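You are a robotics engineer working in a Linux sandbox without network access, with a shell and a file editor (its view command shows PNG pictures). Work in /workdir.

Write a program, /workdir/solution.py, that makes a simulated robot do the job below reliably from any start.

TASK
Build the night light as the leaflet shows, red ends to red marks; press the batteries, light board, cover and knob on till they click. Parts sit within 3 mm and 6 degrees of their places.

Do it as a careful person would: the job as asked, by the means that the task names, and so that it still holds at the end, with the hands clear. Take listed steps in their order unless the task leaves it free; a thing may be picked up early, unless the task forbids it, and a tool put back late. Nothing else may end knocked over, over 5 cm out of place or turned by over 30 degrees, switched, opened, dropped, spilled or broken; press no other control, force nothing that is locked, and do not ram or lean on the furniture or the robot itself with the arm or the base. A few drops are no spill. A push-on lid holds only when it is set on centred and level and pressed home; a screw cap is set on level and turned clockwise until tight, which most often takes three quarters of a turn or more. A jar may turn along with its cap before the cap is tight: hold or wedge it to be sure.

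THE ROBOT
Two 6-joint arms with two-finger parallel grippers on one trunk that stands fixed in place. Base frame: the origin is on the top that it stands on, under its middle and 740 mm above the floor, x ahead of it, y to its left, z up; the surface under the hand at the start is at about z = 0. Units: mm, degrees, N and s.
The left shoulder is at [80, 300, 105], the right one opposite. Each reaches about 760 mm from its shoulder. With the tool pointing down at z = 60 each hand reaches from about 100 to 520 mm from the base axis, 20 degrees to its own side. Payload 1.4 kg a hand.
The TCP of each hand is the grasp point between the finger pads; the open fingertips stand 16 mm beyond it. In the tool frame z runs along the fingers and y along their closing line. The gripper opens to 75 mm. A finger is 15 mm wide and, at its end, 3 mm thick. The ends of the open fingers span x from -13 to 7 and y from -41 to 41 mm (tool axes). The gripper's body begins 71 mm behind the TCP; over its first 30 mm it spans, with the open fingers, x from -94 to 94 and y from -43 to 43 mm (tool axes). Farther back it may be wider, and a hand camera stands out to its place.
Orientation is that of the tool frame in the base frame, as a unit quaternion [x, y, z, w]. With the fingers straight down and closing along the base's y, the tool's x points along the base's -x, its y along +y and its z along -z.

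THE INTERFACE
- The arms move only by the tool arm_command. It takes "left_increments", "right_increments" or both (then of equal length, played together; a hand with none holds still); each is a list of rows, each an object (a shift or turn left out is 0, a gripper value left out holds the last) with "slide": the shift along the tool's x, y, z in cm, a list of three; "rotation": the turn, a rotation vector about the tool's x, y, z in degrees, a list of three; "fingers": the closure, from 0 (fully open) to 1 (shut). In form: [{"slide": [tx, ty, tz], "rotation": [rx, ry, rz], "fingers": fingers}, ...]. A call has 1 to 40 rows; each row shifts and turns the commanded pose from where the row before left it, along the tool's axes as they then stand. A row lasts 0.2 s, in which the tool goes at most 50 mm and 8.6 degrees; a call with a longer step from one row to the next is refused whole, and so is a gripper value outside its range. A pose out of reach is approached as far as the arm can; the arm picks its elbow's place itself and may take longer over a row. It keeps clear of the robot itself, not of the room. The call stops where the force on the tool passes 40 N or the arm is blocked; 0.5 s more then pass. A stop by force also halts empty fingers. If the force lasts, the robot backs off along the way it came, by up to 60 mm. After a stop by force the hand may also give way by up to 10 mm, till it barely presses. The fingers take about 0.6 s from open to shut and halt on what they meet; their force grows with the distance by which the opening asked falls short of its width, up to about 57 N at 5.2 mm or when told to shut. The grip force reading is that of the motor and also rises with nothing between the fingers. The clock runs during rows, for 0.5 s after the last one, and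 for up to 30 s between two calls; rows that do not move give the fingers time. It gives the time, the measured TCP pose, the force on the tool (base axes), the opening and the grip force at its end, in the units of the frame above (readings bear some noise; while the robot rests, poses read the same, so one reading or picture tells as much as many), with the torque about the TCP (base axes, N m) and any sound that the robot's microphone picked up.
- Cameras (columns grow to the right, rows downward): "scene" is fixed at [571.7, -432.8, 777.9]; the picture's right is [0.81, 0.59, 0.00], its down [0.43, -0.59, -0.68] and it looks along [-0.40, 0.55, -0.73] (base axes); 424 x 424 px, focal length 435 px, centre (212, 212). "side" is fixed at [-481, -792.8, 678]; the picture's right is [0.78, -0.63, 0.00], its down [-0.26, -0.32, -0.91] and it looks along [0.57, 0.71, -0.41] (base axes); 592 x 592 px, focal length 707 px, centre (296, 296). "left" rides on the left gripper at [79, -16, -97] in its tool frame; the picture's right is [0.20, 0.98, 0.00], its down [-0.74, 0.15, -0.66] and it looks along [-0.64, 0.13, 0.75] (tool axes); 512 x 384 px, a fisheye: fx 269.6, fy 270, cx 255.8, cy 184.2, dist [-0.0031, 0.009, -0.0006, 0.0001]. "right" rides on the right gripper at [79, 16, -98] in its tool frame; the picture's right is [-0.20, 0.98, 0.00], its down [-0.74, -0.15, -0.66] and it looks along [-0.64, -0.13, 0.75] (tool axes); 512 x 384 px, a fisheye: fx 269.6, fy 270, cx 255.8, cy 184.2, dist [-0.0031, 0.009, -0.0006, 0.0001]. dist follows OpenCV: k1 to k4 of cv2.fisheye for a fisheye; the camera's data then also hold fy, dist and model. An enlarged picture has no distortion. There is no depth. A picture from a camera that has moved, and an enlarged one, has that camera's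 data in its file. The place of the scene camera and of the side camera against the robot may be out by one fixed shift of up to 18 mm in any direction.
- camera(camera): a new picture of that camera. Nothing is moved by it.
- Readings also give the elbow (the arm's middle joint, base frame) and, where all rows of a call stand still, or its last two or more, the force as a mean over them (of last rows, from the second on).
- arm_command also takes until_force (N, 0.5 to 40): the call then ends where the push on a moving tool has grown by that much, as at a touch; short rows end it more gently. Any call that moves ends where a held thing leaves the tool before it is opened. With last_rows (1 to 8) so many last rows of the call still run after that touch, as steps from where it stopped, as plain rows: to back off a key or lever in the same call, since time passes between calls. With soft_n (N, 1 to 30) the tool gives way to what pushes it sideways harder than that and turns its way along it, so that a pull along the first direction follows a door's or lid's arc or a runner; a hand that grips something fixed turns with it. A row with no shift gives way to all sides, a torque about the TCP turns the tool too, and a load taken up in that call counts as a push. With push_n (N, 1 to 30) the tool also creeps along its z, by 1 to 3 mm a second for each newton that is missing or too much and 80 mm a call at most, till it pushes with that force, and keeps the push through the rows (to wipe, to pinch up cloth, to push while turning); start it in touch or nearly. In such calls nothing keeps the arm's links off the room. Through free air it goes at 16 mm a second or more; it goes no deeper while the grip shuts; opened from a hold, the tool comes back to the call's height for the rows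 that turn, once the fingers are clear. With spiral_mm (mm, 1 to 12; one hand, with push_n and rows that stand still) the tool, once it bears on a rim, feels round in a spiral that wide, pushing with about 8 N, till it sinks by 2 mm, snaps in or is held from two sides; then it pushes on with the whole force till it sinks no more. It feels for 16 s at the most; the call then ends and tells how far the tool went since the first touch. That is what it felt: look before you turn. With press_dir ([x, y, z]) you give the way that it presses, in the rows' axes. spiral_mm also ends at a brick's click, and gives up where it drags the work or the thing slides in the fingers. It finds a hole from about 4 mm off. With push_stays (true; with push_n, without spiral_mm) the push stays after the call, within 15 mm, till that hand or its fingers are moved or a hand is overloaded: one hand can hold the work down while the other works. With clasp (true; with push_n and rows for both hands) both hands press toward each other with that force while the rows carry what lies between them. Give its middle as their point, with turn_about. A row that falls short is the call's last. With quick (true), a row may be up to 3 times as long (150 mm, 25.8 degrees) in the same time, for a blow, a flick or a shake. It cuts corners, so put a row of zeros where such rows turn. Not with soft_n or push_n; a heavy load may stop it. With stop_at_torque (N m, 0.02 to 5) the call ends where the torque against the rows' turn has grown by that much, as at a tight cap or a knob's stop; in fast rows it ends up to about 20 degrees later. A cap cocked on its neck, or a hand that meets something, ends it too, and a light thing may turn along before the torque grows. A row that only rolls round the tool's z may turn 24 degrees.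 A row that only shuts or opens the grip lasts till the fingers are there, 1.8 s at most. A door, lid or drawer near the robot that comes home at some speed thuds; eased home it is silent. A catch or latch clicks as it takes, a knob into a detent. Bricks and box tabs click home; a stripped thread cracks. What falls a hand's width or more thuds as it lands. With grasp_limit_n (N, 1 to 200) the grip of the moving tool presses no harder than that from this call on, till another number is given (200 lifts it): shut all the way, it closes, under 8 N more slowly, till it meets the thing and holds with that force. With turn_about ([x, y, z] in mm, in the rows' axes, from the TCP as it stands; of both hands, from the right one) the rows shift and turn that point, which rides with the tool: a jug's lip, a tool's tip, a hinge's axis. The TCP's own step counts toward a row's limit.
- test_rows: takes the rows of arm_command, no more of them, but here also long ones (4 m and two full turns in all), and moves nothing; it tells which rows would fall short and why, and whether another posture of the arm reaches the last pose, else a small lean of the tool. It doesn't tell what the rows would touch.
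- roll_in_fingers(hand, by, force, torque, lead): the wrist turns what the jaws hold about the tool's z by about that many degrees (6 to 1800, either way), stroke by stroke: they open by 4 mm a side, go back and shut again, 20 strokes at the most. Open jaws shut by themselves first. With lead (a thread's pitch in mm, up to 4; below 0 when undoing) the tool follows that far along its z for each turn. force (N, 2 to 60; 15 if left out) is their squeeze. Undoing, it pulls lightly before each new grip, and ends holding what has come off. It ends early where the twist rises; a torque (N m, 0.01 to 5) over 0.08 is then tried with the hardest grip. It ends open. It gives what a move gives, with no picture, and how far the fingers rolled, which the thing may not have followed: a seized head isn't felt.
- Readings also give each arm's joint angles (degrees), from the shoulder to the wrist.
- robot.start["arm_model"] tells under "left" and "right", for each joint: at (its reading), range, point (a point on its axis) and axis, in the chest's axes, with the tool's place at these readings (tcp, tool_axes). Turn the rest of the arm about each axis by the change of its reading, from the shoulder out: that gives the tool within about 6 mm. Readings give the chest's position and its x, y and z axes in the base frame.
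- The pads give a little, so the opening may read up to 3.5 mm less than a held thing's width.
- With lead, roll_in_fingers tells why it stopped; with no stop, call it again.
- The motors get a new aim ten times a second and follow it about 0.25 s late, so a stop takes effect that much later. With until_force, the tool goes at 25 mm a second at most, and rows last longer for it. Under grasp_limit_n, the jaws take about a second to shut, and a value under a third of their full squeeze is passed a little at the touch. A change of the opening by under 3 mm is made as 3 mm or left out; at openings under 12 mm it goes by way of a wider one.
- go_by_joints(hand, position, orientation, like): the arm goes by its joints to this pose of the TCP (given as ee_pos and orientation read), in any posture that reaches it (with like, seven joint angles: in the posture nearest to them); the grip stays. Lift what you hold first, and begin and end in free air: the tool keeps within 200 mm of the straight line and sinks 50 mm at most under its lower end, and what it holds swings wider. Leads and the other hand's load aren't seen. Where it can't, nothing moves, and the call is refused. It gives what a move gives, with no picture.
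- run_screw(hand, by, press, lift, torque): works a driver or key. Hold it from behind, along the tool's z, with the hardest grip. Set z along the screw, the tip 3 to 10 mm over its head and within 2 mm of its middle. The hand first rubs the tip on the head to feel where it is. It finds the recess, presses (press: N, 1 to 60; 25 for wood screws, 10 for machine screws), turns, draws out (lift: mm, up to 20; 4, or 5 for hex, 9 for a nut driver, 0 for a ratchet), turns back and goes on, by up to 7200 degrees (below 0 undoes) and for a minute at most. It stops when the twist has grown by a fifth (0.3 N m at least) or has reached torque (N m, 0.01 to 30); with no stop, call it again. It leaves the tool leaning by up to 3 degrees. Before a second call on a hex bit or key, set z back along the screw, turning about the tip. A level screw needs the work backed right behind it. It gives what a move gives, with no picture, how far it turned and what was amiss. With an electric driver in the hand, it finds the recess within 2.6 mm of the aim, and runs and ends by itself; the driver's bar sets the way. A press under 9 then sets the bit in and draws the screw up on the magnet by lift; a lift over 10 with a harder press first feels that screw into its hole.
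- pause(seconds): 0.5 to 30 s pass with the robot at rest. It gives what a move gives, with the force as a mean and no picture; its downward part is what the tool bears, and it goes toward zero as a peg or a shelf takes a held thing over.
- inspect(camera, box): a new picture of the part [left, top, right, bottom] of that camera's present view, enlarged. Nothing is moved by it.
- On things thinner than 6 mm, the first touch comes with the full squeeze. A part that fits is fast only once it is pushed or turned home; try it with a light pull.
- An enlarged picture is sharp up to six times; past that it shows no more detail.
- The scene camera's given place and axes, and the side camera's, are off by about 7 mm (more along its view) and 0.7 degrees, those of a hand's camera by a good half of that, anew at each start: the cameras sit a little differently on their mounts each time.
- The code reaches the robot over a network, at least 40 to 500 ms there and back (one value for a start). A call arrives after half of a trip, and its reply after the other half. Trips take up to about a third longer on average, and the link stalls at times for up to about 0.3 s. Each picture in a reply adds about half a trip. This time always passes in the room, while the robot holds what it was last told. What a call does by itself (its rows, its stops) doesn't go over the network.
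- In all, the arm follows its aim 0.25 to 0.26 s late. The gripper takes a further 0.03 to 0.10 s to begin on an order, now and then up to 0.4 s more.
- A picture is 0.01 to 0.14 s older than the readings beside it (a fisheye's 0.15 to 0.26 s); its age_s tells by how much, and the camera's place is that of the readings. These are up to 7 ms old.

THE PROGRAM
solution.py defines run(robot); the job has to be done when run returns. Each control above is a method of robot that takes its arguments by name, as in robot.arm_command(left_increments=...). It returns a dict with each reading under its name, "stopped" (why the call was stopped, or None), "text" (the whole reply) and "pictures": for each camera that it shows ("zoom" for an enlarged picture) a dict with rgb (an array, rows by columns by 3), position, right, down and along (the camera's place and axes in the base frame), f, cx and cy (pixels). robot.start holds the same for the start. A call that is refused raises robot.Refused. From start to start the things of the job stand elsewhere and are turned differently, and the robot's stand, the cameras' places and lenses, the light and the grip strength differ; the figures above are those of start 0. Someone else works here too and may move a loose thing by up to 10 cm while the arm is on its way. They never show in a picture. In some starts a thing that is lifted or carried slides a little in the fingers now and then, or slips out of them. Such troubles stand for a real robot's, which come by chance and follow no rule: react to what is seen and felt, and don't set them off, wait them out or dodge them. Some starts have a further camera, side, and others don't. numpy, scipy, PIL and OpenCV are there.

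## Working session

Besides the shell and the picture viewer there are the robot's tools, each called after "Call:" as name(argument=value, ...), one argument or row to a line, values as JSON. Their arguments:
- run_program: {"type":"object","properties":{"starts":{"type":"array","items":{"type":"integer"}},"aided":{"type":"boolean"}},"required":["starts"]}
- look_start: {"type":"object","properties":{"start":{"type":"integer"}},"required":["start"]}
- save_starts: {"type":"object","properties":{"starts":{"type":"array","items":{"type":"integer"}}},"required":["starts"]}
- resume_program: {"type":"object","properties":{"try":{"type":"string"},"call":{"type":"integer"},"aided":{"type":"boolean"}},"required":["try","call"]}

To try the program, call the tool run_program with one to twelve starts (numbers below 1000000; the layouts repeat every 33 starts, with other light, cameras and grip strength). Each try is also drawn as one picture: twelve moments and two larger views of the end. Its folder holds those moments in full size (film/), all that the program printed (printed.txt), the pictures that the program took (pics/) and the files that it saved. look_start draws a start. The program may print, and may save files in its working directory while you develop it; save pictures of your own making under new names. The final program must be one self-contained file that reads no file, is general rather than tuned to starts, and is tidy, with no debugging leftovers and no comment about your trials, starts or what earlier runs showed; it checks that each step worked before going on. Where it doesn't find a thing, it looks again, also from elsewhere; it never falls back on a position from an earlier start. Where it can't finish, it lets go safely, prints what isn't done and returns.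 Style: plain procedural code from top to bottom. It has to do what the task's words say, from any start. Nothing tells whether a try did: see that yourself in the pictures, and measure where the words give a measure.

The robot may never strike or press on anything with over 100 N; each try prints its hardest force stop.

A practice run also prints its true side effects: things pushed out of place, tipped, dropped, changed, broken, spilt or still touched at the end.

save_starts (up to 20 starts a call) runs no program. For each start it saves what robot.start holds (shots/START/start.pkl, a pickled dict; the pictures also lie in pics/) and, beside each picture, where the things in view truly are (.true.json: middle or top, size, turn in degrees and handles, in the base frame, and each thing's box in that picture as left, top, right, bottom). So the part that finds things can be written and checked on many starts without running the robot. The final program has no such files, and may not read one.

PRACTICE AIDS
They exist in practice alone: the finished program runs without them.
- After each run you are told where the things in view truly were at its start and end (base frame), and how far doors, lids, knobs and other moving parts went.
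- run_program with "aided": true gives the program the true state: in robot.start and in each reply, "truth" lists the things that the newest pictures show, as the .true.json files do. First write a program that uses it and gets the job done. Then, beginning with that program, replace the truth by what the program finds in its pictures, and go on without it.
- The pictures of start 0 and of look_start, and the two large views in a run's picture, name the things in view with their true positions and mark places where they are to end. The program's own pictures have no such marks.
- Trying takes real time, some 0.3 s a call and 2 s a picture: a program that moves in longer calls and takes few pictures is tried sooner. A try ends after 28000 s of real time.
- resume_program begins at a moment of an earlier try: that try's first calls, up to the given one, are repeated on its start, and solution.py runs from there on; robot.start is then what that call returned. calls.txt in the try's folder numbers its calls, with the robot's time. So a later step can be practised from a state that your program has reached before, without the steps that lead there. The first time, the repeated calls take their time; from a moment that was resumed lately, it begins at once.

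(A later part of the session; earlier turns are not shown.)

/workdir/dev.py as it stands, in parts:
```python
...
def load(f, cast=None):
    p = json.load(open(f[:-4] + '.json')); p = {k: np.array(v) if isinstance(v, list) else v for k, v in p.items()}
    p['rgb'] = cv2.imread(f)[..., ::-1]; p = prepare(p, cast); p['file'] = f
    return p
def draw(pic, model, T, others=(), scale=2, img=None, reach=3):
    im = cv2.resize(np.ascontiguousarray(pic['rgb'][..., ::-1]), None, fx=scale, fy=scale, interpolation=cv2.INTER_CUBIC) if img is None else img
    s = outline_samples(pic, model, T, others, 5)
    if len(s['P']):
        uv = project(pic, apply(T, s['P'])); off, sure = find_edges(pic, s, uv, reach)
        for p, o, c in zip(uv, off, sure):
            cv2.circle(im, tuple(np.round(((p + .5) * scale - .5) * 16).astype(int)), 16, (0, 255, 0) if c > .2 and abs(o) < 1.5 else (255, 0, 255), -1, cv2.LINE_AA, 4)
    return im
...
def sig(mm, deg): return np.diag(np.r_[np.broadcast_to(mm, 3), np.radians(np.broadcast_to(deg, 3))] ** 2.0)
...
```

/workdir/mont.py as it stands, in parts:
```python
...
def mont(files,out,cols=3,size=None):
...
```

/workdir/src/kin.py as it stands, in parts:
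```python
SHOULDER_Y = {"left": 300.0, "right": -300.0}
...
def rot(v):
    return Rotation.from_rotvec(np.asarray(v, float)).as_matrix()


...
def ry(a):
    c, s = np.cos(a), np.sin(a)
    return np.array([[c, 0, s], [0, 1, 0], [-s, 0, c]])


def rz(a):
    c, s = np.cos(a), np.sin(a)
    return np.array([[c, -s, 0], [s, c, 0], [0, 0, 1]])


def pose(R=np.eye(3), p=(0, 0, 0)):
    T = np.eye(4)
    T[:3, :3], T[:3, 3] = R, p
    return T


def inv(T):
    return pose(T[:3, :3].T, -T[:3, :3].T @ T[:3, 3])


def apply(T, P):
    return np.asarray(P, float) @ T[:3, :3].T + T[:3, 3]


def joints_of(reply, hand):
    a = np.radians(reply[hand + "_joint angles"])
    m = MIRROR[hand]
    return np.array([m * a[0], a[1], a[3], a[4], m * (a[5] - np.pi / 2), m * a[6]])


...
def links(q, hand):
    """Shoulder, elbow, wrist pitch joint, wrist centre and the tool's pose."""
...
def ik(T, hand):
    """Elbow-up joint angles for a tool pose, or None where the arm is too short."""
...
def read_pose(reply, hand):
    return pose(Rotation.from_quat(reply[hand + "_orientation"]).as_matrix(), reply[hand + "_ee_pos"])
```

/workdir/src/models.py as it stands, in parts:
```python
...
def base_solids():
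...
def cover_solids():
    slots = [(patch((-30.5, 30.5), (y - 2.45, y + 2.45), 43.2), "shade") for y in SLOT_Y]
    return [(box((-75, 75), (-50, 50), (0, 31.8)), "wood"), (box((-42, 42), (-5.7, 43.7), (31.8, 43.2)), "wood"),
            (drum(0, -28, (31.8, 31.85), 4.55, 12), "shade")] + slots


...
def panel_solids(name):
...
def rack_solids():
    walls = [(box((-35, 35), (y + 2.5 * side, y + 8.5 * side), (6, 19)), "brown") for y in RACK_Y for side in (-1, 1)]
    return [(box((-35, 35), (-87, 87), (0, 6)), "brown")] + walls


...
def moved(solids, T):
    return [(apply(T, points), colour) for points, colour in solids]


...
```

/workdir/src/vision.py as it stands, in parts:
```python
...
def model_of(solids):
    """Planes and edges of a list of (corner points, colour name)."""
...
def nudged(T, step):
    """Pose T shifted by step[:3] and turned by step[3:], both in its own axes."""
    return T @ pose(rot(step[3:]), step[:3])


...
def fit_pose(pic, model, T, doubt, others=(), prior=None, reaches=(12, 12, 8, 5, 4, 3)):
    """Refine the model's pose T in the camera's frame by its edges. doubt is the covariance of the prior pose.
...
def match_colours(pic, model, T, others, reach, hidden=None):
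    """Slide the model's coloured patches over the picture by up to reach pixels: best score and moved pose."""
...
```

```bash
cd /workdir && ls runs/007_start3/pics | head -80; cat runs/007_start*/printed.txt; cat kinerr.py; cat fit_base1.py; cat mont.py; python3 -c "
import pickle
L=pickle.load(open('runs/007_start3/log.pkl','rb'))
for l in L[:30]: print(l[0], {k:(v if k not in('left_increments','right_increments','cmd','truth') else '..') for k,v in l[1].items()}, list(l[2].get('pictures',{})))
print(L[0][2]['truth'])
"
```

```text
000_left.json
000_left.png
000_right.json
000_right.png
000_scene.json
000_scene.png
000_side.json
000_side.png
006_zoom.json
006_zoom.png
008_zoom.json
008_zoom.png
011_zoom.json
011_zoom.png
013_zoom.json
013_zoom.png
021_zoom.json
021_zoom.png
023_zoom.json
023_zoom.png
026_zoom.json
026_zoom.png
028_zoom.json
028_zoom.png
033_zoom.json
033_zoom.png
036_zoom.json
036_zoom.png
039_zoom.json
039_zoom.png
041_zoom.json
041_zoom.png
044_zoom.json
044_zoom.png
046_zoom.json
046_zoom.png
049_zoom.json
049_zoom.png
051_zoom.json
051_zoom.png
054_zoom.json
054_zoom.png
056_zoom.json
056_zoom.png
059_zoom.json
059_zoom.png
061_zoom.json
061_zoom.png
063_zoom.json
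063_zoom.png
066_zoom.json
066_zoom.png
068_zoom.json
068_zoom.png
071_zoom.json
071_zoom.png
073_zoom.json
073_zoom.png
076_zoom.json
076_zoom.png
078_zoom.json
078_zoom.png
081_zoom.json
081_zoom.png
083_zoom.json
083_zoom.png
090_zoom.json
090_zoom.png
092_zoom.json
092_zoom.png
095_zoom.json
095_zoom.png
097_zoom.json
097_zoom.png
099_zoom.json
099_zoom.png
from dev import *
M={'lamp base':model_of(base_solids()),'slotted cover':model_of(cover_solids())}
for s in range(33):
    st=pickle.load(open(f'shots/{s}/start.pkl','rb'))
    for h in ('left','right'):
        pic=load(f'shots/{s}/pics/000_{h}.png')
        for t in json.load(open(f'shots/{s}/pics/000_{h}.true.json'))['things']:
            if t['name'] in M:
                W=pose(rz(np.radians(t['yaw'])),[*t['centre'][:2],0]); m=M[t['name']]; T=inv(pic['camera'])@W
                sc,T1=match_colours(pic,m,T,(),35); r=fit_pose(pic,m,T1,sig(20,5))
                if r['count']<60 or r['share']<.7: continue
                mount=inv(read_pose(st,h))@pic['camera']; Tt=W@inv(r['pose'])@inv(mount); Tr=read_pose(st,h)
                print(s,h,t['name'][:5],round(r['share'],2),r['count'],'tcp',Tt[:3,3]-Tr[:3,3],'rot',np.degrees(rotvec(Tt[:3,:3]@Tr[:3,:3].T)),'sd',np.degrees(np.sqrt(np.diag(r['doubt'])[3:])), 'mount', mount[:3,3])
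from dev import *
views=[[load(f),T] for f,T in pickle.load(open('v/baseviews.pkl','rb'))]
def build(p):
    g=type('P',(),p); z=(g.h2,g.h2+g.dz)
    S=[(box((-75,75),(-50,50),(0,g.h1)),'wood'),
       (np.vstack([box((-g.px,g.px),(-g.py,g.py),(g.h1,g.h2-g.ch)),box((-g.px+g.ch,g.px-g.ch),(-g.py+g.ch,g.py-g.ch),(g.h2,))]),'dark'),
       (box((g.rx0,g.rx1),(g.ry0,g.ry1),z),'red')]
    for s in (-1,1):
        S.append((box((g.yx0,g.yx1),(g.yc+s*g.ya,g.yc+s*g.yb),z),'yellow'))
        c=s*g.bx
        S.append((box((c+g.mx0,c+g.mx1),(g.my0,g.my1),z),'white'))
        S.append((box((c+g.plx-g.pa,c+g.plx+g.pa),(g.ply-g.pb,g.ply+g.pb),z),'red'))
        S.append((box((c+g.plx-g.pb,c+g.plx+g.pb),(g.ply-g.pa,g.ply+g.pa),z),'red'))
        S.append((box((c+g.e0,c+g.e1),(g.by-g.ew,g.by+g.ew),(g.h2,g.eh)),'red'))
        S.append((box((c-g.e0,c-g.e1),(g.by-g.ew,g.by+g.ew),(g.h2,g.eh)),'metal'))
        for a in (-1,1):
            for b in (-1,1):
                S.append((box((c+a*18.5,c+a*24.5),(g.by+b*7.6,g.by+b*10),(g.h2,g.poh)),'dark'))
    S.append((drum(g.sx,g.sy,(g.h2,g.sh),g.sr),'metal'))
    S.append((drum(g.sx,g.sy,(g.sh,g.th),g.tr),'metal'))
    for x,y in (((-45,45),(-3.5,0)),((-45,45),(38.5,42)),((-45,-41.5),(0,38.5)),((41.5,45),(0,38.5))): S.append((box(x,y,(g.h2,g.h2+3)),'dark'))
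    return S
P=dict(h1=7.3,h2=11.5,dz=.1,ch=1.5,px=71.5,py=46.5,rx0=-57,rx1=-49,ry0=3,ry1=35,yx0=-38,yx1=-27.5,yc=19,ya=3,yb=9,bx=40.5,mx0=-25.5,mx1=-16.5,my0=-11.8,my1=-9.5,
  plx=20,ply=-8.5,pa=3.8,pb=1.2,e0=26,e1=29,by=-29,ew=7,eh=28,poh=22,sx=0,sy=-29,sh=30,sr=7.5,th=52,tr=3)
free=[k for k in P if k not in ('dz',)]
bundle(build,P,free,views,5,6,False);bundle(build,P,free,views,4,3)
m=model_of(build(P))
mont([draw(v[0],m,v[1],scale=2)[100:900,100:1000] for v in (views[6],views[4])],'v/a.png',2)
W=pose(rz(np.radians(158)),[196,72,0])
L=pickle.load(open('runs/006_start4/log.pkl','rb'))
R=[L[i-1][2] for i,l in enumerate(L) if l[0]=='note' and l[1].get('name')=='lamp base']
st=L[0][2]; p=st['pictures']['left']; mount=inv(read_pose(st,'left'))@pose(np.array([p['right'],p['down'],p['along']]).T,p['position'])
for v,r in zip(views,R):
    C=W@inv(v[1]); Tt=C@inv(mount); Tr=v[0]['camera']@inv(mount); q=ik(Tr,'left')
    print(np.degrees(q).round(),'dq',np.degrees(ik(Tt,'left')-q),'tcp',Tt[:3,3]-Tr[:3,3],'rot(base)',np.degrees(rotvec(Tt[:3,:3]@Tr[:3,:3].T)),'rot(tool)',np.degrees(gap(Tr,Tt)[3:]))
pickle.dump([(v[0]['file'],v[1]) for v in views],open('v/baseviews2.pkl','wb'))
import cv2,numpy as np,sys
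def mont(files,out,cols=3,size=None):
    ims=[cv2.imread(f) if isinstance(f,str) else f for f in files]
    if size: ims=[cv2.resize(i,(size,int(size*i.shape[0]/i.shape[1])),interpolation=cv2.INTER_CUBIC if size>i.shape[1] else cv2.INTER_AREA) for i in ims]
    h=max(i.shape[0] for i in ims);w=max(i.shape[1] for i in ims)
    rows=(len(ims)+cols-1)//cols
    M=np.zeros((rows*h,cols*w,3),np.uint8)
    for k,i in enumerate(ims):
        M[k//cols*h:k//cols*h+i.shape[0],k%cols*w:k%cols*w+i.shape[1]]=i
        if isinstance(files[k],str): cv2.putText(M,files[k].split('/')[-1][:-4],(k%cols*w+3,k//cols*h+14),0,0.45,(0,255,255),1)
    cv2.imwrite(out,M)
if __name__=='__main__':
    mont(sys.argv[4:],sys.argv[1],int(sys.argv[2]),int(sys.argv[3]) or None)
start {} ['scene', 'right', 'left', 'side']
arm_command {'left_increments': '..'} []
arm_command {'left_increments': '..'} []
arm_command {'left_increments': '..'} []
arm_command {'left_increments': '..'} []
note {'hand': 'left', 'f': 0, 'tag': 'fingers'} []
inspect {'camera': 'left', 'box': [140, 100, 380, 340]} ['zoom']
arm_command {'left_increments': '..'} []
note {'hand': 'left', 'f': 0.5, 'tag': 'fingers'} []
inspect {'camera': 'left', 'box': [140, 100, 380, 340]} ['zoom']
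arm_command {'left_increments': '..'} []
note {'hand': 'left', 'f': 0.85, 'tag': 'fingers'} []
inspect {'camera': 'left', 'box': [140, 100, 380, 340]} ['zoom']
arm_command {'left_increments': '..'} []
note {'hand': 'left', 'f': 0, 'tag': 'fingers'} []
inspect {'camera': 'left', 'box': [140, 100, 380, 340]} ['zoom']
arm_command {'left_increments': '..'} []
arm_command {'right_increments': '..'} []
arm_command {'right_increments': '..'} []
arm_command {'right_increments': '..'} []
arm_command {'right_increments': '..'} []
note {'hand': 'right', 'f': 0, 'tag': 'fingers'} []
inspect {'camera': 'right', 'box': [140, 100, 380, 340]} ['zoom']
arm_command {'right_increments': '..'} []
note {'hand': 'right', 'f': 0.5, 'tag': 'fingers'} []
inspect {'camera': 'right', 'box': [140, 100, 380, 340]} ['zoom']
arm_command {'right_increments': '..'} []
note {'hand': 'right', 'f': 0.85, 'tag': 'fingers'} []
inspect {'camera': 'right', 'box': [140, 100, 380, 340]} ['zoom']
arm_command {'right_increments': '..'} []
[{'name': 'lamp base', 'centre': [412.0, 189.0, 27.0], 'size': [150.0, 100.0, 53.0], 'yaw': 9.0, 'tilt': 0, 'foot_top_z': [0.0, 53.0]}, {'name': 'wave panel', 'centre': [287.0, 61.0, 31.0], 'size': [120.0, 4.0, 49.0], 'yaw': -162.0, 'tilt': 0, 'foot_top_z': [6.0, 55.0]}, {'name': 'hill panel', 'centre': [301.0, 17.0, 43.0], 'size': [120.0, 4.0, 73.0], 'yaw': -162.0, 'tilt': 0, 'foot_top_z': [6.0, 79.0]}, {'name': 'mountain panel', 'centre': [315.0, -27.0, 56.0], 'size': [120.0, 4.0, 100.0], 'yaw': -162.0, 'tilt': 0, 'foot_top_z': [6.0, 106.0]}, {'name': 'sun panel', 'centre': [329.0, -69.0, 70.0], 'size': [120.0, 4.0, 128.0], 'yaw': -162.0, 'tilt': 1, 'foot_top_z': [6.0, 134.0]}, {'name': 'battery', 'centre': [601.0, 183.0, 7.0], 'size': [50.0, 14.0, 14.0], 'yaw': 143.0, 'tilt':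 0, 'foot_top_z': [0.0, 14.0]}, {'name': 'battery', 'centre': [550.0, 279.0, 7.0], 'size': [50.0, 14.0, 14.0], 'yaw': 135.0, 'tilt': 0, 'foot_top_z': [0.0, 14.0]}, {'name': 'light board', 'centre': [634.0, 335.0, 8.0], 'size': [80.0, 36.0, 15.0], 'yaw': 26.0, 'tilt': 0, 'foot_top_z': [0.0, 15.0]}, {'name': 'slotted cover', 'centre': [357.0, 453.0, 22.0], 'size': [150.0, 100.0, 44.0], 'yaw': -120.0, 'tilt': 0, 'foot_top_z': [0.0, 44.0]}, {'name': 'dimmer knob', 'centre': [499.0, 428.0, 9.0], 'size': [22.0, 22.0, 17.0], 'yaw': 28.0, 'tilt': 0, 'foot_top_z': [0.0, 17.0]}, {'name': 'battery rest', 'centre': [629.0, 474.0, 7.0], 'size': [64.0, 80.0, 13.0], 'yaw': -45.0, 'tilt': 0, 'foot_top_z': [0.0, 13.0]}, {'name': 'panel rack', 'centre': [308.0, -5.0, 10.0], 'size': [70.0, 174.0, 19.0], 'yaw': -162.0, 'tilt': 0, 'foot_top_z': [0.0, 19.0]}, {'name': 'leaflet', 'centre': [535.0, -118.0, 133.0], 'size': [420.0, 193.0, 265.0], 'yaw': -145.0, 'tilt': 0, 'foot_top_z': [0.0, 265.0]}]
```

View /workdir/runs/007_start3/film.png

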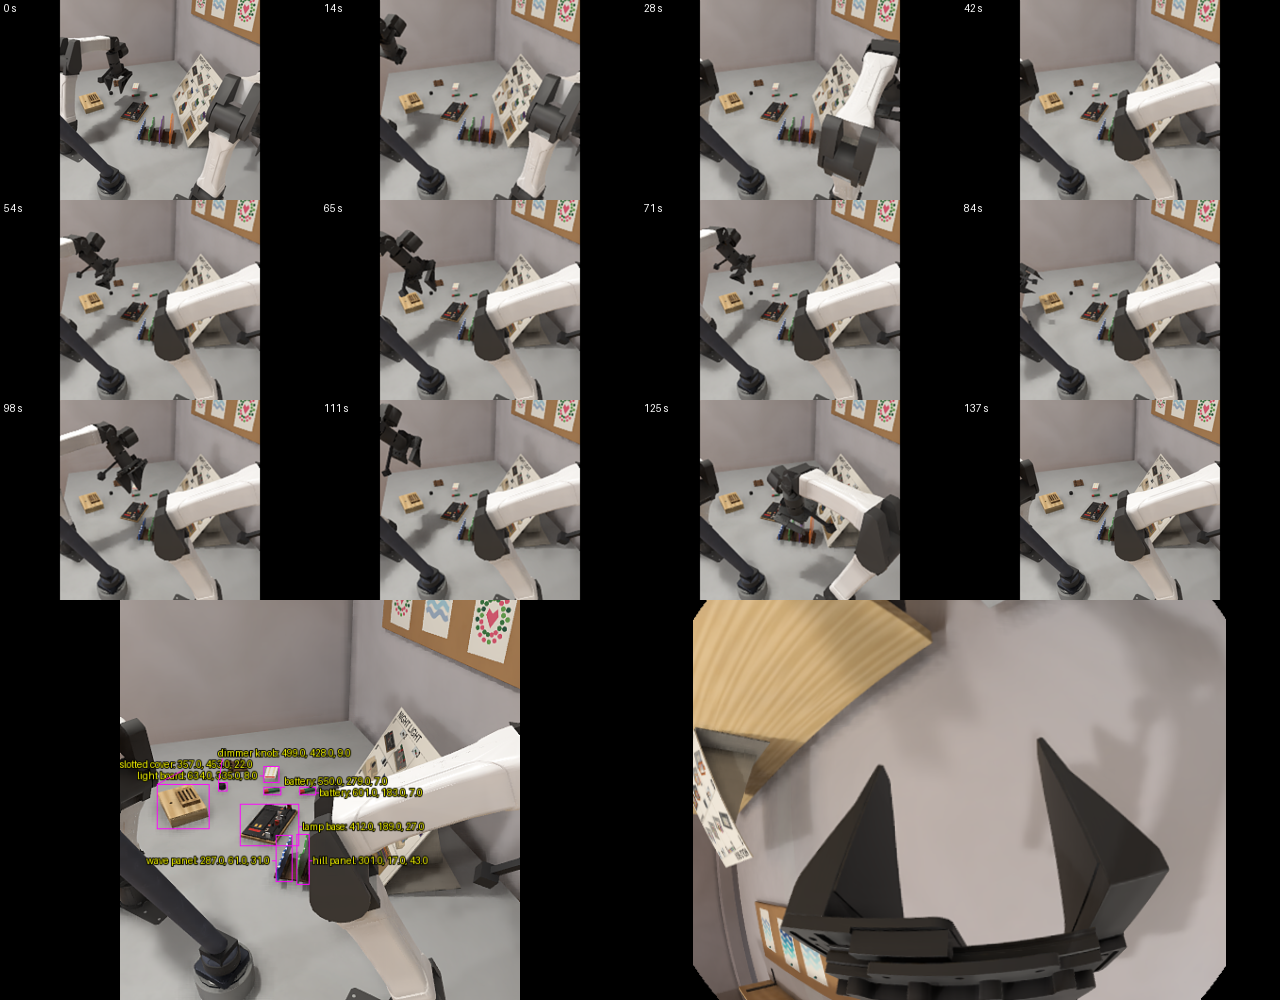

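```bash
cd /workdir && cat > calib_views.py <<'EOF'
from dev import *
M={'lamp base':model_of(base_solids()),'slotted cover':model_of(cover_solids()),
   'panel rack':model_of(rack_solids()+sum([moved(panel_solids(n),pose(p=(0,y,6))) for n,y in zip(PANELS,RACK_Y)],[]))}
def entries(run):
    L=pickle.load(open(run+'/log.pkl','rb')); files=sorted(glob.glob(run+'/pics/*_zoom.png')); k=0; out=[]
    for i,l in enumerate(L):
        if l[0]=='inspect':
            out.append(dict(file=files[k],note=L[i-1][1],reply=L[i-2][2],call=L[i-2][1])); k+=1
    return L,out
if __name__=='__main__':
  for run in sys.argv[1:]:
    L,E=entries(run); st=L[0][2]; res=[]; ims=[]
    for e in E:
        if e['note']['tag']!='view': continue
        h=e['note']['hand']; t=e['note']['truth']; pic=load(e['file']); m=M[t['name']]
        p=st['pictures'][h]; mount=inv(read_pose(st,h))@pose(np.array([p['right'],p['down'],p['along']]).T,p['position'])
        W=pose(rz(np.radians(t['yaw'])),[*t['centre'][:2],0]); T=inv(pic['camera'])@W
        sc,T1=match_colours(pic,m,T,(),110); r=fit_pose(pic,m,T1,sig(20,5),reaches=(20,20,12,12,8,5,4,3))
        C=W@inv(r['pose']); Tt=C@inv(mount); Tr=pic['camera']@inv(mount); q=joints_of(e['reply'],h)
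        print(h[0],t['name'][:5],'%.2f'%r['share'],r['count'],np.degrees(q).round(),'dq',np.degrees(ik(Tt,h)-ik(Tr,h)).round(1),'tcp',(Tt[:3,3]-Tr[:3,3]).round(1),'rot(tool)',np.degrees(gap(Tr,Tt)[3:]).round(1))
        res.append(dict(hand=h,name=t['name'],W=W,T=r['pose'],doubt=r['doubt'],share=r['share'],q=q,camera=pic['camera'],mount=mount,file=e['file'],reply=e['reply'],cmd=e['note']['cmd']))
        ims.append(draw(pic,m,r['pose'],scale=1))
    pickle.dump(res,open('v/calib_'+run.split('start')[-1]+'.pkl','wb'))
    mont(ims,'v/a.png',7,220)
EOF
rm -f v/*.png; python3 calib_views.py runs/007_start1 runs/007_start0 runs/007_start3
```

```text
l lamp  0.93 367 [-11.  -7. 104.  82.   6. -64.] dq [ 0.8 -1.5  2.4 -2.   1.9  0.6] tcp [-1.8 -1.4 -3.2] rot(tool) [ 1.9  1.1 -0.1]
l lamp  0.90 332 [ 28. -14. 125.  82.  27. -27.] dq [ 2.4 -1.2  2.1 -1.7  2.7  2.6] tcp [ 0.7  0.4 -2.6] rot(tool) [ 3.7 -0.3  0.9]
l lamp  0.82 276 [-29. -13. 112.  75.  -7. -10.] dq [ 1.4 -1.1  2.  -1.5  2.3  1.3] tcp [-2.4  0.3 -5.6] rot(tool) [ 2.2 -0.1 -0.2]
l lamp  0.86 263 [  2. -20. 122.  76.  11. -24.] dq [ 1.7 -1.1  1.8 -1.4  2.4  1.9] tcp [-0.7 -1.  -3.4] rot(tool) [ 2.6 -0.   0.3]
l lamp  0.95 390 [ -6.   5. 100.  79.  13. -28.] dq [ 1.6 -1.3  2.4 -2.2  2.3  1.3] tcp [-0.3  1.2 -3.4] rot(tool) [ 2.8 -0.2  0.1]
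l lamp  0.87 342 [-20. -21. 103.  83.   1. -49.] dq [ 1.  -2.   2.6 -1.7  2.1  0.9] tcp [-3.7 -1.1 -3.8] rot(tool) [2.1 0.6 0. ]
l lamp  0.97 369 [ 32. -25. 125.  82.  24. -84.] dq [ 2.2 -1.4  1.9 -1.2  2.9  2.3] tcp [ 0.2 -1.   0.4] rot(tool) [2.  2.8 0.6]
l lamp  0.95 352 [ 11. -15. 124.  71.  14. -81.] dq [ 1.7 -1.5  2.1 -1.5  2.5  1.4] tcp [-1.6 -0.8 -0.9] rot(tool) [1.7 2.2 0.1]
l lamp  0.95 355 [  8. -18. 117.  78.  15. -92.] dq [ 1.3 -1.7  2.2 -1.7  2.3  1. ] tcp [-1.1 -1.5 -0.8] rot(tool) [1.5 2.2 0.1]
l slott 1.00 346 [-32.   3. 106.  59. -26.  60.] dq [ 1.3 -0.3  0.6 -0.7  2.3  1.9] tcp [ 0.8  2.  -4.8] rot(tool) [ 1.2 -1.7  0.5]
l slott 0.99 321 [ -4.  16.  77.  81.  -0. -25.] dq [ 1.2 -0.8  1.3 -1.1  2.5  2. ] tcp [-0.8  1.1 -0.8] rot(tool) [2.4 0.4 0.9]
l slott 1.00 349 [  8.  24.  79.  72.   9. -32.] dq [ 1.2 -0.6  1.3 -1.2  2.6  2. ] tcp [-0.6  1.5  0.2] rot(tool) [2.5 0.7 0.9]
l slott 1.00 329 [-5. 12. 83. 81. 16. 74.] dq [ 1.1  0.2  0.1 -0.5  2.3  1.9] tcp [ 3.4  0.  -1.5] rot(tool) [ 0.1 -2.2  0.9]
l slott 1.00 296 [17.  7. 94. 61. 25. 40.] dq [ 1.4  0.4 -0.1 -0.1  2.9  2.5] tcp [2.3 2.3 0.5] rot(tool) [ 1.6 -1.9  1.2]
l slott 1.00 313 [-10.  16.  74.  72.  -0. -44.] dq [ 1.3 -1.2  2.  -1.4  2.5  1.8] tcp [-2.2  2.4 -0.1] rot(tool) [2.1 0.9 0.7]
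l slott 1.00 355 [-38.   3.  94.  68. -29. 113.] dq [ 0.7  0.2  0.3 -0.4  1.9  1.2] tcp [ 0.8 -1.1 -5.9] rot(tool) [-0.3 -1.7  0.7]
l panel 0.67 228 [-75. -16. 104.  69.  -3.  67.] dq [ 0.1 -0.1  1.2 -0.9  1.5  0.7] tcp [-3.2 -1.8 -6. ] rot(tool) [ 0.7 -1.3  0.6]
l panel 0.86 296 [-90. -30. 110.  80.  -7.  45.] dq [-0.6  0.4  0.8 -0.5  1.4 -0.1] tcp [-5.8 -1.8 -5.6] rot(tool) [ 1.6 -0.7  0.6]
l panel 0.69 240 [-75. -32. 122.  66.   0.  87.] dq [ 0.1 -1.3  2.2 -1.5  1.9  0.8] tcp [-4.9 -0.4 -6.8] rot(tool) [-0.5 -1.8  0.7]
l panel 0.64 186 [-50. -11.  91.  82.  10.  73.] dq [ 0.2 -1.   1.7 -1.3  1.5  0.9] tcp [-2.6 -2.2 -3.1] rot(tool) [-0.2 -1.6  0.8]
l panel 0.73 273 [-14.   8. 101.  84.  46. -12.] dq [ 1.  -1.1  2.1 -1.8  2.3  1.5] tcp [ 0.   0.4 -0.8] rot(tool) [ 2.7 -0.8  1.5]
r lamp  0.87 289 [70.  6. 85. 57.  2. 60.] dq [-0.7  1.4 -0.7  1.8 -1.1 -2.2] tcp [ 1.1 -4.4 -8.3] rot(tool) [ 1.8  1.9 -1.6]
r lamp  0.90 318 [ 82.  25.  54.  73.  18. -43.] dq [-0.8 -0.3  2.4  0.7 -0.3 -1.6] tcp [  4.4  -9.2 -11.6] rot(tool) [-2.   2.1 -1.8]
r lamp  0.92 260 [ 71.  29.  64.  60.  -2. -15.] dq [-0.3  0.9  0.1  2.1 -0.3 -1.9] tcp [ 0.2 -8.6 -9.8] rot(tool) [-1.   2.9 -1.5]
r lamp  0.87 259 [80. 40. 43. 76. 14. 40.] dq [-0.7  1.7 -1.2  2.2 -1.1 -2. ] tcp [ 2.5 -6.2 -9.5] rot(tool) [ 1.1  2.7 -2. ]Traceback (most recent call last):
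  File "/workdir/calib_views.py", line 20, in <module>
    print(h[0],t['name'][:5],'%.2f'%r['share'],r['count'],np.degrees(q).round(),'dq',np.degrees(ik(Tt,h)-ik(Tr,h)).round(1),'tcp',(Tt[:3,3]-Tr[:3,3]).round(1),'rot(tool)',np.degrees(gap(Tr,Tt)[3:]).round(1))
                                                                                                ~~~~~~~~^~~~~~~~~
TypeError: unsupported operand type(s) for -: 'NoneType' and 'float'
```

```bash
cd /workdir && sed -i "s/'dq',np.degrees(ik(Tt,h)-ik(Tr,h)).round(1),//" calib_views.py && python3 calib_views.py runs/007_start1 > /dev/null; python3 calib_views.py runs/007_start0 runs/007_start3
```

```text
l lamp  0.89 330 [-64. -13. 101.  77.   3.   6.] tcp [0.9 3.4 2.7] rot(tool) [-3.1  1.1  0.2]
l lamp  0.93 387 [ -56.   -7.  104.   78.    4. -108.] tcp [3.8 4.1 0.5] rot(tool) [ 0.2 -3.4  0.2]
l lamp  0.85 282 [-77. -24. 121.  65.   4.  74.] tcp [1.2 6.4 2.3] rot(tool) [0.4 3.2 0.3]
l lamp  0.85 290 [-58. -19. 109.  75.  23.  44.] tcp [1.8 5.2 1.8] rot(tool) [-1.4  3.3 -0.1]
l lamp  0.88 362 [-70.   1.  99.  80.  -9. -50.] tcp [3.5 0.4 2.2] rot(tool) [-2.6 -2.1  0.1]
l lamp  0.92 334 [-60. -25. 125.  70.   3. -85.] tcp [4.9 5.6 0.3] rot(tool) [-1.  -3.   0.4]
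l lamp  0.96 385 [-44.  -2. 107.  70.  12. -67.] tcp [3.  3.5 0.1] rot(tool) [-2.1 -2.8  0.1]
l lamp  0.88 313 [-60. -38. 135.  54.   3. -55.] tcp [3.9 6.3 0.2] rot(tool) [-2.2 -1.5  0.1]
l lamp  0.91 388 [-49.   3.  92.  82.  22.  -9.] tcp [2.3 3.4 0.8] rot(tool) [-3.4  0.3 -0.1]
l slott 0.99 296 [-36.   7.  98.  64.  10. 105.] tcp [-2.8  4.7  6.3] rot(tool) [ 1.4  2.1 -0.4]
l slott 1.00 313 [-38.   3. 104.  57. -14. -73.] tcp [-0.2  3.   6.6] rot(tool) [-1.2 -2.4 -0.1]
l slott 0.98 337 [ -16.   17.   92.   64.   11. -108.] tcp [-0.   4.7  3.3] rot(tool) [-0.  -2.7 -0.4]
l slott 1.00 256 [-18.  14.  88.  72.  32.  88.] tcp [-2.3  6.5  4.3] rot(tool) [ 0.7  2.6 -0.9]
l slott 1.00 292 [-46.  19.  73.  82.  -1.  51.] tcp [-1.9  0.6  7.6] rot(tool) [-1.3  2.6 -0.4]
l slott 1.00 292 [-17.  17.  71.  81.  29.  -4.] tcp [0.2 3.8 3.8] rot(tool) [-2.5  0.7 -0.7]
l slott 1.00 317 [ -9.  27.  70.  80.  30. -19.] tcp [0.2 3.4 3.5] rot(tool) [-2.7 -0.2 -0.6]
l panel 0.58 160 [-33.  21.  67.  80.  32.  90.] tcp [-0.1  8.2  4.4] rot(tool) [ 1.   2.8 -0.5]
l panel 0.91 322 [-65.  -7.  95.  56.   0. -88.] tcp [1.3 5.  0.8] rot(tool) [-1.4 -2.5  0.2]
l panel 0.90 328 [-57.  20.  66.  71.   6. -64.] tcp [-0.2  2.4  1.2] rot(tool) [-2.5 -2.1  0.3]
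l panel 0.85 256 [-73.  -8.  96.  71.  -2.  61.] tcp [0.1 8.7 7.4] rot(tool) [-0.1  2.5  0.1]
l panel 0.54 168 [-65.  -6. 104.  57.   4.  96.] tcp [-0.9 11.8  5.4] rot(tool) [0.8 2.3 0.2]
r lamp  0.84 329 [ 86.  17.  75.  76.  10. -53.] tcp [  2.  -16.8  -7.1] rot(tool) [-1.4  3.5  3.4]
r lamp  0.94 401 [65. 12. 79. 76. -7. 66.] tcp [-0.1 -3.1 -6.3] rot(tool) [ 2.8 -1.7  4. ]
r lamp  0.93 410 [ 63. -25. 111.  63. -13. 100.] tcp [ 3.8 -3.3 -6.2] rot(tool) [ 1.5 -3.1  3.9]
r lamp  0.78 268 [ 67. -13.  94.  80. -10. -27.] tcp [ -4.8 -13.1  -4.7] rot(tool) [0.9 3.2 4.3]
r lamp  0.86 330 [ 73. -17. 100.  72.  -2.  61.] tcp [-1.  -3.6 -5.2] rot(tool) [ 3.3 -1.2  3.8]
r lamp  0.90 313 [ 35.  -5.  98.  80. -36.  31.] tcp [-2.4 -3.   0.7] rot(tool) [ 2.2 -0.2  5. ]
r lamp  0.80 267 [ 82. -27. 106.  74.  12.  59.] tcp [-1.8 -3.1 -6.3] rot(tool) [ 3.4 -0.9  2.9]
r lamp  0.75 277 [ 47. -19. 108.  66. -32. -16.] tcp [ -7.3 -10.1  -4.2] rot(tool) [1.5 2.3 4.8]
r lamp  0.74 220 [ 34. -20. 108.  75. -35. -61.] tcp [ -7.2 -13.   -5.6] rot(tool) [-0.8  2.3  5. ]
r slott 1.00 317 [64. 20. 68. 67. 18. -5.] tcp [-6.1 -8.4 -5.4] rot(tool) [1.4 2.1 2.4]
r slott 1.00 307 [ 53.  24.  56.  81.  -2. -57.] tcp [ -4.5 -13.4  -2.9] rot(tool) [-1.3  2.5  3.4]
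r slott 1.00 280 [  53.    4.   78.   66.    2. -101.] tcp [  0.7 -15.3  -7.1] rot(tool) [-3.   0.9  3.2]
r slott 1.00 295 [ 46.  24.  58.  80.  -8. -83.] tcp [ -3.  -15.1  -3.3] rot(tool) [-2.3  1.8  3.7]
r slott 1.00 305 [ 32.  24.  57.  73. -15.  84.] tcp [ 3.8  0.4 -0.5] rot(tool) [ 2.2 -1.9  3.8]
r slott 1.00 306 [ 64.  -1.  95.  56.  16. -68.] tcp [ -1.1 -15.7  -5.7] rot(tool) [-1.9  2.1  2.5]
r slott 1.00 268 [ 34.  18.  61.  84. -25. -33.] tcp [-6.8 -8.7  0. ] rot(tool) [0.  2.5 4.3]
r panel 0.73 241 [ -5. -36. 122.  73. -34.  68.] tcp [ 2.2 -1.9  3.1] rot(tool) [ 1.  -0.7  5. ]
r panel 0.88 291 [ 30. -17.  98.  80. -19.  24.] tcp [-4.6 -3.   2.1] rot(tool) [1.7 0.4 4.5]
r panel 0.90 311 [42. -2. 89. 82. -5. 53.] tcp [0.3 0.  1.2] rot(tool) [ 2.6 -0.7  4.2]
r panel 0.75 246 [ 48. -25. 108.  73.   3. -31.] tcp [ -9.3 -11.9  -2.8] rot(tool) [0.5 1.7 3.7]
r panel 0.62 199 [  38.  -20.  106.   76.   -9. -105.] tcp [ -0.  -17.9  -2.9] rot(tool) [-2.6  0.1  4.3]
l lamp  0.93 347 [ -7. -18.  97.  84.   4. -39.] tcp [0.7 0.5 3.2] rot(tool) [ 5.4 -3.5 -0.2]
l lamp  0.93 296 [ 11.  17.  93.  74.  29. -46.] tcp [-4.6  6.2 -4.5] rot(tool) [ 5.8 -2.4  2.8]
l lamp  0.89 347 [ -3. -16. 106.  62.  18.  70.] tcp [ 1.8 -8.6 13.1] rot(tool) [-5.2 -3.1  1.7]
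l lamp  0.95 364 [-20.  22.  74.  76.  -6.  -0.] tcp [ 3.1 -5.7 -2.6] rot(tool) [ 2.1 -5.9 -1.2]
l lamp  0.93 338 [ -3.  16.  87.  74.  11. -29.] tcp [ 1.2  1.9 -3.5] rot(tool) [ 4.9 -4.3  0.8]
l lamp  0.91 329 [ -9.   8.  95.  71.  -2. -87.] tcp [-4.1  0.3  1. ] rot(tool) [ 6.   1.7 -0.8]
l lamp  0.94 376 [-19. -27. 106.  73.   2. -33.] tcp [ 0.4 -5.9  8.4] rot(tool) [ 4.8 -4.4 -0.5]
l lamp  0.95 365 [-26.  11.  83.  80. -20. -61.] tcp [-2.2 -5.5 -0.4] rot(tool) [ 5.5 -0.6 -2.5]
l lamp  0.88 343 [ 7. -5. 94. 74. 23. 87.] tcp [ 3.  -5.4 10.4] rot(tool) [-5.9 -1.9  2.1]
l slott 1.00 295 [ 20. -10. 112.  56. -14. -26.] tcp [-0.6  9.9  6.1] rot(tool) [ 4.2 -4.1 -1.7]
l slott 1.00 325 [ 31.  -4.  91.  82.  -2. -61.] tcp [-6.8 14.1  3.5] rot(tool) [ 6.3 -1.2 -0.5]
l slott 1.00 266 [ 33. -16.  97.  76.   8. -33.] tcp [-4.6 14.5  8.2] rot(tool) [ 4.8 -4.3  0.5]
l slott 1.00 297 [ 36.  -9. 110.  55.   6. -14.] tcp [-3.5 16.5  7.2] rot(tool) [ 3.2 -5.5  0.1]
l slott 1.00 307 [ 51. -17. 123.  46.  29. -40.] tcp [-12.   16.3   8.4] rot(tool) [ 4.9 -3.4  2.4]
l slott 1.00 329 [ 22.   3.  94.  72. -10.  24.] tcp [ 2.7 10.7  0.9] rot(tool) [-0.4 -6.1 -1.6]
l slott 1.00 303 [  5.   7.  94.  71. -36. -97.] tcp [-7.   5.4  3.5] rot(tool) [ 3.8  2.9 -3.9]
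l panel 0.89 349 [ -8.   4.  93.  77.  41. -48.] tcp [-6.  -1.8  1.7] rot(tool) [ 4.9 -2.5  3.6]
l panel 0.90 324 [-26.   4.  78.  83.  27. -20.] tcp [ -1.5 -10.9   5.3] rot(tool) [ 3.1 -4.9  2.2]
l panel 0.81 255 [-42. -15. 100.  61.  14. -70.] tcp [-11.7 -12.7  12.2] rot(tool) [ 5.5 -1.2  1.3]
l panel 0.91 304 [-63.   7.  75.  82. -10.  38.] tcp [-13.1 -28.8   1.8] rot(tool) [-1.8 -4.8 -1.5]
l panel 0.92 332 [-68.   2.  79.  83. -20. -31.] tcp [-15.2 -24.8   3. ] rot(tool) [ 3.4 -3.  -2.1]
r panel 0.67 202 [ 30.  -8. 100.  71. -19.  98.] tcp [  4.  -10.   -3.5] rot(tool) [ 1.2 -0.5  3.4]
r panel 0.69 240 [ 67. -24. 105.  79.  18.  66.] tcp [  6.4 -12.6  -8.2] rot(tool) [1.5 0.4 2.2]
r panel 0.67 212 [ 73. -17. 105.  70.  23. -22.] tcp [ 5.9 -9.1 -6.1] rot(tool) [-1.4  2.1  1.8]
r panel 0.66 202 [ 84. -22. 113.  68.  31. -30.] tcp [  7.4 -10.1  -6.8] rot(tool) [-1.8  1.8  1.5]
r panel 0.67 218 [ 68. -20. 112.  60.  16.  66.] tcp [  5.3 -13.1 -11.1] rot(tool) [1.2 0.1 1.6]
```

```bash
cd /workdir && cat > calib_fit.py <<'EOF'
from dev import *
from scipy.optimize import least_squares
def axes(q,h):
    s,e,f,w,T=links(q,h); A=rz(q[0]); B=A@ry(q[1]+q[2]+q[3])
    return [(np.array([60,SHOULDER_Y[h],0]),np.array([0,0,1.])),(s,A[:,1]),(e,A[:,1]),(f,A[:,1]),(w,B[:,0]),(w,T[:3,2])],(s,e,f,w,T)
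def grav(q,h):
    ax,(s,e,f,w,T)=axes(q,h)
    masses=[(1.2,(s+e)/2,1),(1.0,(e+f)/2,2),(0.4,(f+w)/2,3),(0.4,w+T[:3,2]*20,4),(0.6,apply(T,[-35,0,-90]),5)]
    return np.array([sum(np.cross(c-p,[0,0,-9.81*m/1000])@a for m,c,k in masses if k>=j) for j,(p,a) in enumerate(ax)])
def fit(V,use,verbose=True):
    h=V[0]['hand']; names=sorted({v['name'] for v in V})
    blocks=dict(dq=np.full(6,np.radians(3)),E=np.r_[4,4,4,np.radians([1,1,1])],sag=np.full(6,.01),back=np.full(6,np.radians(.3)),base=np.r_[3,3,3,np.radians([.5,.5,.5])],scale=np.full(6,.01),ln=np.full(3,2.),
      ecc=np.full(12,.01))
    blocks={k:v for k,v in blocks.items() if k in use}
    for n in names: blocks[n]=np.r_[.3,.3,np.radians(.3)]
    sd=np.concatenate(list(blocks.values())); idx={}; k=0
    for n,b in blocks.items(): idx[n]=slice(k,k+len(b)); k+=len(b)
    def cam(v,x):
        g=lambda n,k=6:(x*sd)[idx[n]] if n in idx else np.zeros(k)
        q=v['qq']; q1=q+g('dq')+g('sag')*v['g']+g('back')*v['dir']+g('scale')*(q-v['qm'])+g('ecc',12)[:6]*np.sin(q)+g('ecc',12)[6:]*np.cos(q)
        s,e,f,w,T=links(q1,h); T=T.copy(); l=g('ln',3); T[:3,3]+=l[0]*(e-s)/264+l[1]*(f-e)/252+l[2]*(w-f)/74
        B=pose(p=[60,SHOULDER_Y[h],0]); C=nudged(B,g('base'))@inv(B)@T@nudged(v['mount'],g('E'))
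        d=g(v['name'],3); return C,nudged(v['W'],np.r_[d[:2],0,0,0,d[2]])
    def res(x,raw=False):
        out=[]
        for v in V:
            C,W=cam(v,x); d=gap(v['T'],inv(C)@W)
            out.append(d if raw else v['L']@d)
        return np.array(out) if raw else np.r_[np.concatenate(out),x]
    r=least_squares(res,np.zeros(len(sd)),loss='soft_l1',f_scale=2); d=res(r.x,True); d[:,3:]=np.degrees(d[:,3:])
    print('  ',use,'cost %.0f'%r.cost,'rms',np.sqrt((d**2).mean(0)))
    if verbose:
        for n in blocks:
            x=(r.x*sd)[idx[n]]
            if n in('dq','sag','back','ecc'): print('       ',n,np.degrees(x))
            elif n in('E','base'): print('       ',n,x[:3],np.degrees(x[3:]))
            elif n in ('scale',): print('       ',n,x*100)
            elif n in ('ln',): print('       ',n,x)
    return d
def data(s,h):
    V=[v for v in pickle.load(open(f'v/calib_{s}.pkl','rb')) if v['hand']==h]; prev=np.array([0,-.4,1.5,1.35,0,0])
    for v in V:
        q=ik(v['camera']@inv(v['mount']),h); v['qq']=q if q is not None else v['q']; v['dir']=np.sign(v['q']-prev); prev=v['q']; v['g']=grav(v['q'],h)
        v['L']=np.linalg.cholesky(np.linalg.inv(v['doubt']+sig(.2,.1))).T
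    V=[v for v in V if v['share']>.72]
    for v in V: v['qm']=np.mean([u['q'] for u in V],0)
    return V
if __name__=='__main__':
  for s,h in ((1,'left'),(0,'left'),(0,'right'),(3,'left')):
    V=data(s,h); print(s,h,len(V))
    for use in (['dq'],['dq','E'],['dq','E','sag'],['dq','E','back'],['dq','E','base'],['dq','E','scale'],['dq','E','ln'],['dq','E','sag','back','base','scale','ln']):
        fit(V,use,len(use)in(2,7))
EOF
python3 calib_fit.py
```

```text
1 left 18
   ['dq'] cost 240 rms [0.79 0.79 1.25 0.26 0.44 0.18]
   ['dq', 'E'] cost 215 rms [0.7  0.82 1.12 0.2  0.49 0.14]
        dq [ 1.25 -1.08  1.75 -1.44  2.5   1.62]
        E [1.52 0.59 0.38] [ 0.23 -0.15 -0.17]
   ['dq', 'E', 'sag'] cost 131 rms [0.41 0.45 0.75 0.25 0.32 0.15]
   ['dq', 'E', 'back'] cost 199 rms [0.63 0.82 1.12 0.22 0.53 0.1 ]
   ['dq', 'E', 'base'] cost 115 rms [0.51 0.44 0.73 0.3  0.21 0.14]
   ['dq', 'E', 'scale'] cost 180 rms [0.6  0.69 1.06 0.3  0.35 0.14]
   ['dq', 'E', 'ln'] cost 213 rms [0.68 0.8  1.14 0.18 0.48 0.15]
   ['dq', 'E', 'sag', 'back', 'base', 'scale', 'ln'] cost 56 rms [0.32 0.29 0.57 0.23 0.17 0.07]
        dq [ 0.68 -0.03  0.78 -0.82  2.47  1.33]
        E [ 2.13 -0.06  0.84] [ 0.19 -0.11 -0.28]
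        sag [ 0.   -0.09  0.    0.55  0.02  0.04]
        back [-0.13  0.02 -0.02 -0.05 -0.02  0.01]
        base [-0.37  3.09 -2.51] [ 0.24 -0.53  0.02]
        scale [ 0.25  0.81 -0.27 -0.31  0.39 -0.07]
        ln [0.73 1.72 1.16]
0 left 19
   ['dq'] cost 535 rms [1.67 1.86 1.34 0.82 0.72 0.11]
   ['dq', 'E'] cost 247 rms [0.76 0.61 1.33 0.6  0.55 0.09]
        dq [-0.64 -0.96  1.94 -0.7  -2.6  -1.36]
        E [-2.13  6.42 -5.21] [-0.05  0.07  0.22]
   ['dq', 'E', 'sag'] cost 164 rms [0.69 0.39 1.32 0.42 0.49 0.1 ]
   ['dq', 'E', 'back'] cost 222 rms [0.63 0.5  1.32 0.58 0.52 0.1 ]
   ['dq', 'E', 'base'] cost 99 rms [0.67 0.43 0.8  0.37 0.21 0.09]
   ['dq', 'E', 'scale'] cost 187 rms [0.72 0.47 1.33 0.38 0.47 0.11]
   ['dq', 'E', 'ln'] cost 234 rms [0.64 0.53 1.48 0.48 0.47 0.1 ]
   ['dq', 'E', 'sag', 'back', 'base', 'scale', 'ln'] cost 64 rms [0.59 0.33 0.71 0.25 0.14 0.06]
        dq [-0.82  0.37  2.41  0.26 -2.29 -1.26]
        E [-1.4   5.52 -4.37] [-0.11  0.02  0.07]
        sag [ 0.   -0.02 -0.35  0.57  0.49  0.14]
        back [-0.09  0.03 -0.03 -0.03 -0.05 -0.04]
        base [ 3.95  0.26 -2.31] [-0.05 -1.13 -0.02]
        scale [ 0.08  0.04  0.01 -0.25 -0.3  -0.  ]
        ln [ 0.44  1.45 -0.13]
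0 right 20
   ['dq'] cost 1137 rms [2.9  3.87 3.64 0.53 0.79 0.18]
   ['dq', 'E'] cost 466 rms [0.74 0.83 2.94 0.5  0.69 0.21]
        dq [-0.99 -0.3   1.62  0.93  1.18  3.6 ]
        E [ 5.61 -0.13 -5.6 ] [-0.17  0.02 -0.39]
   ['dq', 'E', 'sag'] cost 408 rms [0.74 0.76 2.74 0.5  0.71 0.18]
   ['dq', 'E', 'back'] cost 431 rms [0.56 0.76 2.92 0.52 0.71 0.23]
   ['dq', 'E', 'base'] cost 113 rms [0.4  0.4  0.8  0.28 0.33 0.1 ]
   ['dq', 'E', 'scale'] cost 411 rms [0.78 0.78 2.71 0.57 0.76 0.18]
   ['dq', 'E', 'ln'] cost 433 rms [0.75 0.85 2.82 0.47 0.68 0.2 ]
   ['dq', 'E', 'sag', 'back', 'base', 'scale', 'ln'] cost 71 rms [0.25 0.36 0.57 0.24 0.27 0.1 ]
        dq [0.19 1.36 0.92 1.4  0.87 4.44]
        E [ 2.38 -0.56 -4.8 ] [-0.14  0.35  0.38]
        sag [ 0.    0.06 -0.08  0.35  0.65 -0.02]
        back [-0.14 -0.    0.01 -0.01 -0.04 -0.01]
        base [10.87 -1.74 -0.8 ] [ 0.19 -2.26  0.01]
        scale [ 0.03  0.03  0.53  0.47 -0.79 -0.06]
        ln [-0.6  -0.42 -1.11]
3 left 21
   ['dq'] cost 1321 rms [2.07 3.55 1.8  0.49 0.13 0.11]
   ['dq', 'E'] cost 808 rms [0.96 0.79 1.55 0.52 0.18 0.14]
        dq [ 1.44 -0.7   1.02 -5.98  2.62  1.11]
        E [1.51 1.93 2.49] [-0.4   0.2   0.03]
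   ['dq', 'E', 'sag'] cost 592 rms [1.22 0.76 1.04 0.37 0.55 0.13]
   ['dq', 'E', 'back'] cost 742 rms [1.   1.02 1.99 0.49 0.33 0.14]
   ['dq', 'E', 'base'] cost 214 rms [0.71 0.81 1.02 0.42 0.2  0.12]
   ['dq', 'E', 'scale'] cost 495 rms [0.93 0.61 0.97 0.45 0.83 0.44]
   ['dq', 'E', 'ln'] cost 677 rms [1.26 1.   2.03 0.46 0.15 0.12]
   ['dq', 'E', 'sag', 'back', 'base', 'scale', 'ln'] cost 141 rms [0.48 0.55 0.78 0.3  0.25 0.09]
        dq [ 0.88 -1.75  1.91 -7.05  2.46  0.6 ]
        E [1.19 0.39 6.91] [-0.01  0.27  0.06]
        sag [0.   0.16 0.06 0.58 0.13 0.07]
        back [-0.12  0.07  0.1   0.04 -0.06  0.01]
        base [-22.14   0.48   8.11] [ 0.19 -0.29  0.02]
        scale [ 0.54 -0.07  0.1   0.75 -0.68 -0.01]
        ln [-0.75  0.83  0.56]
```

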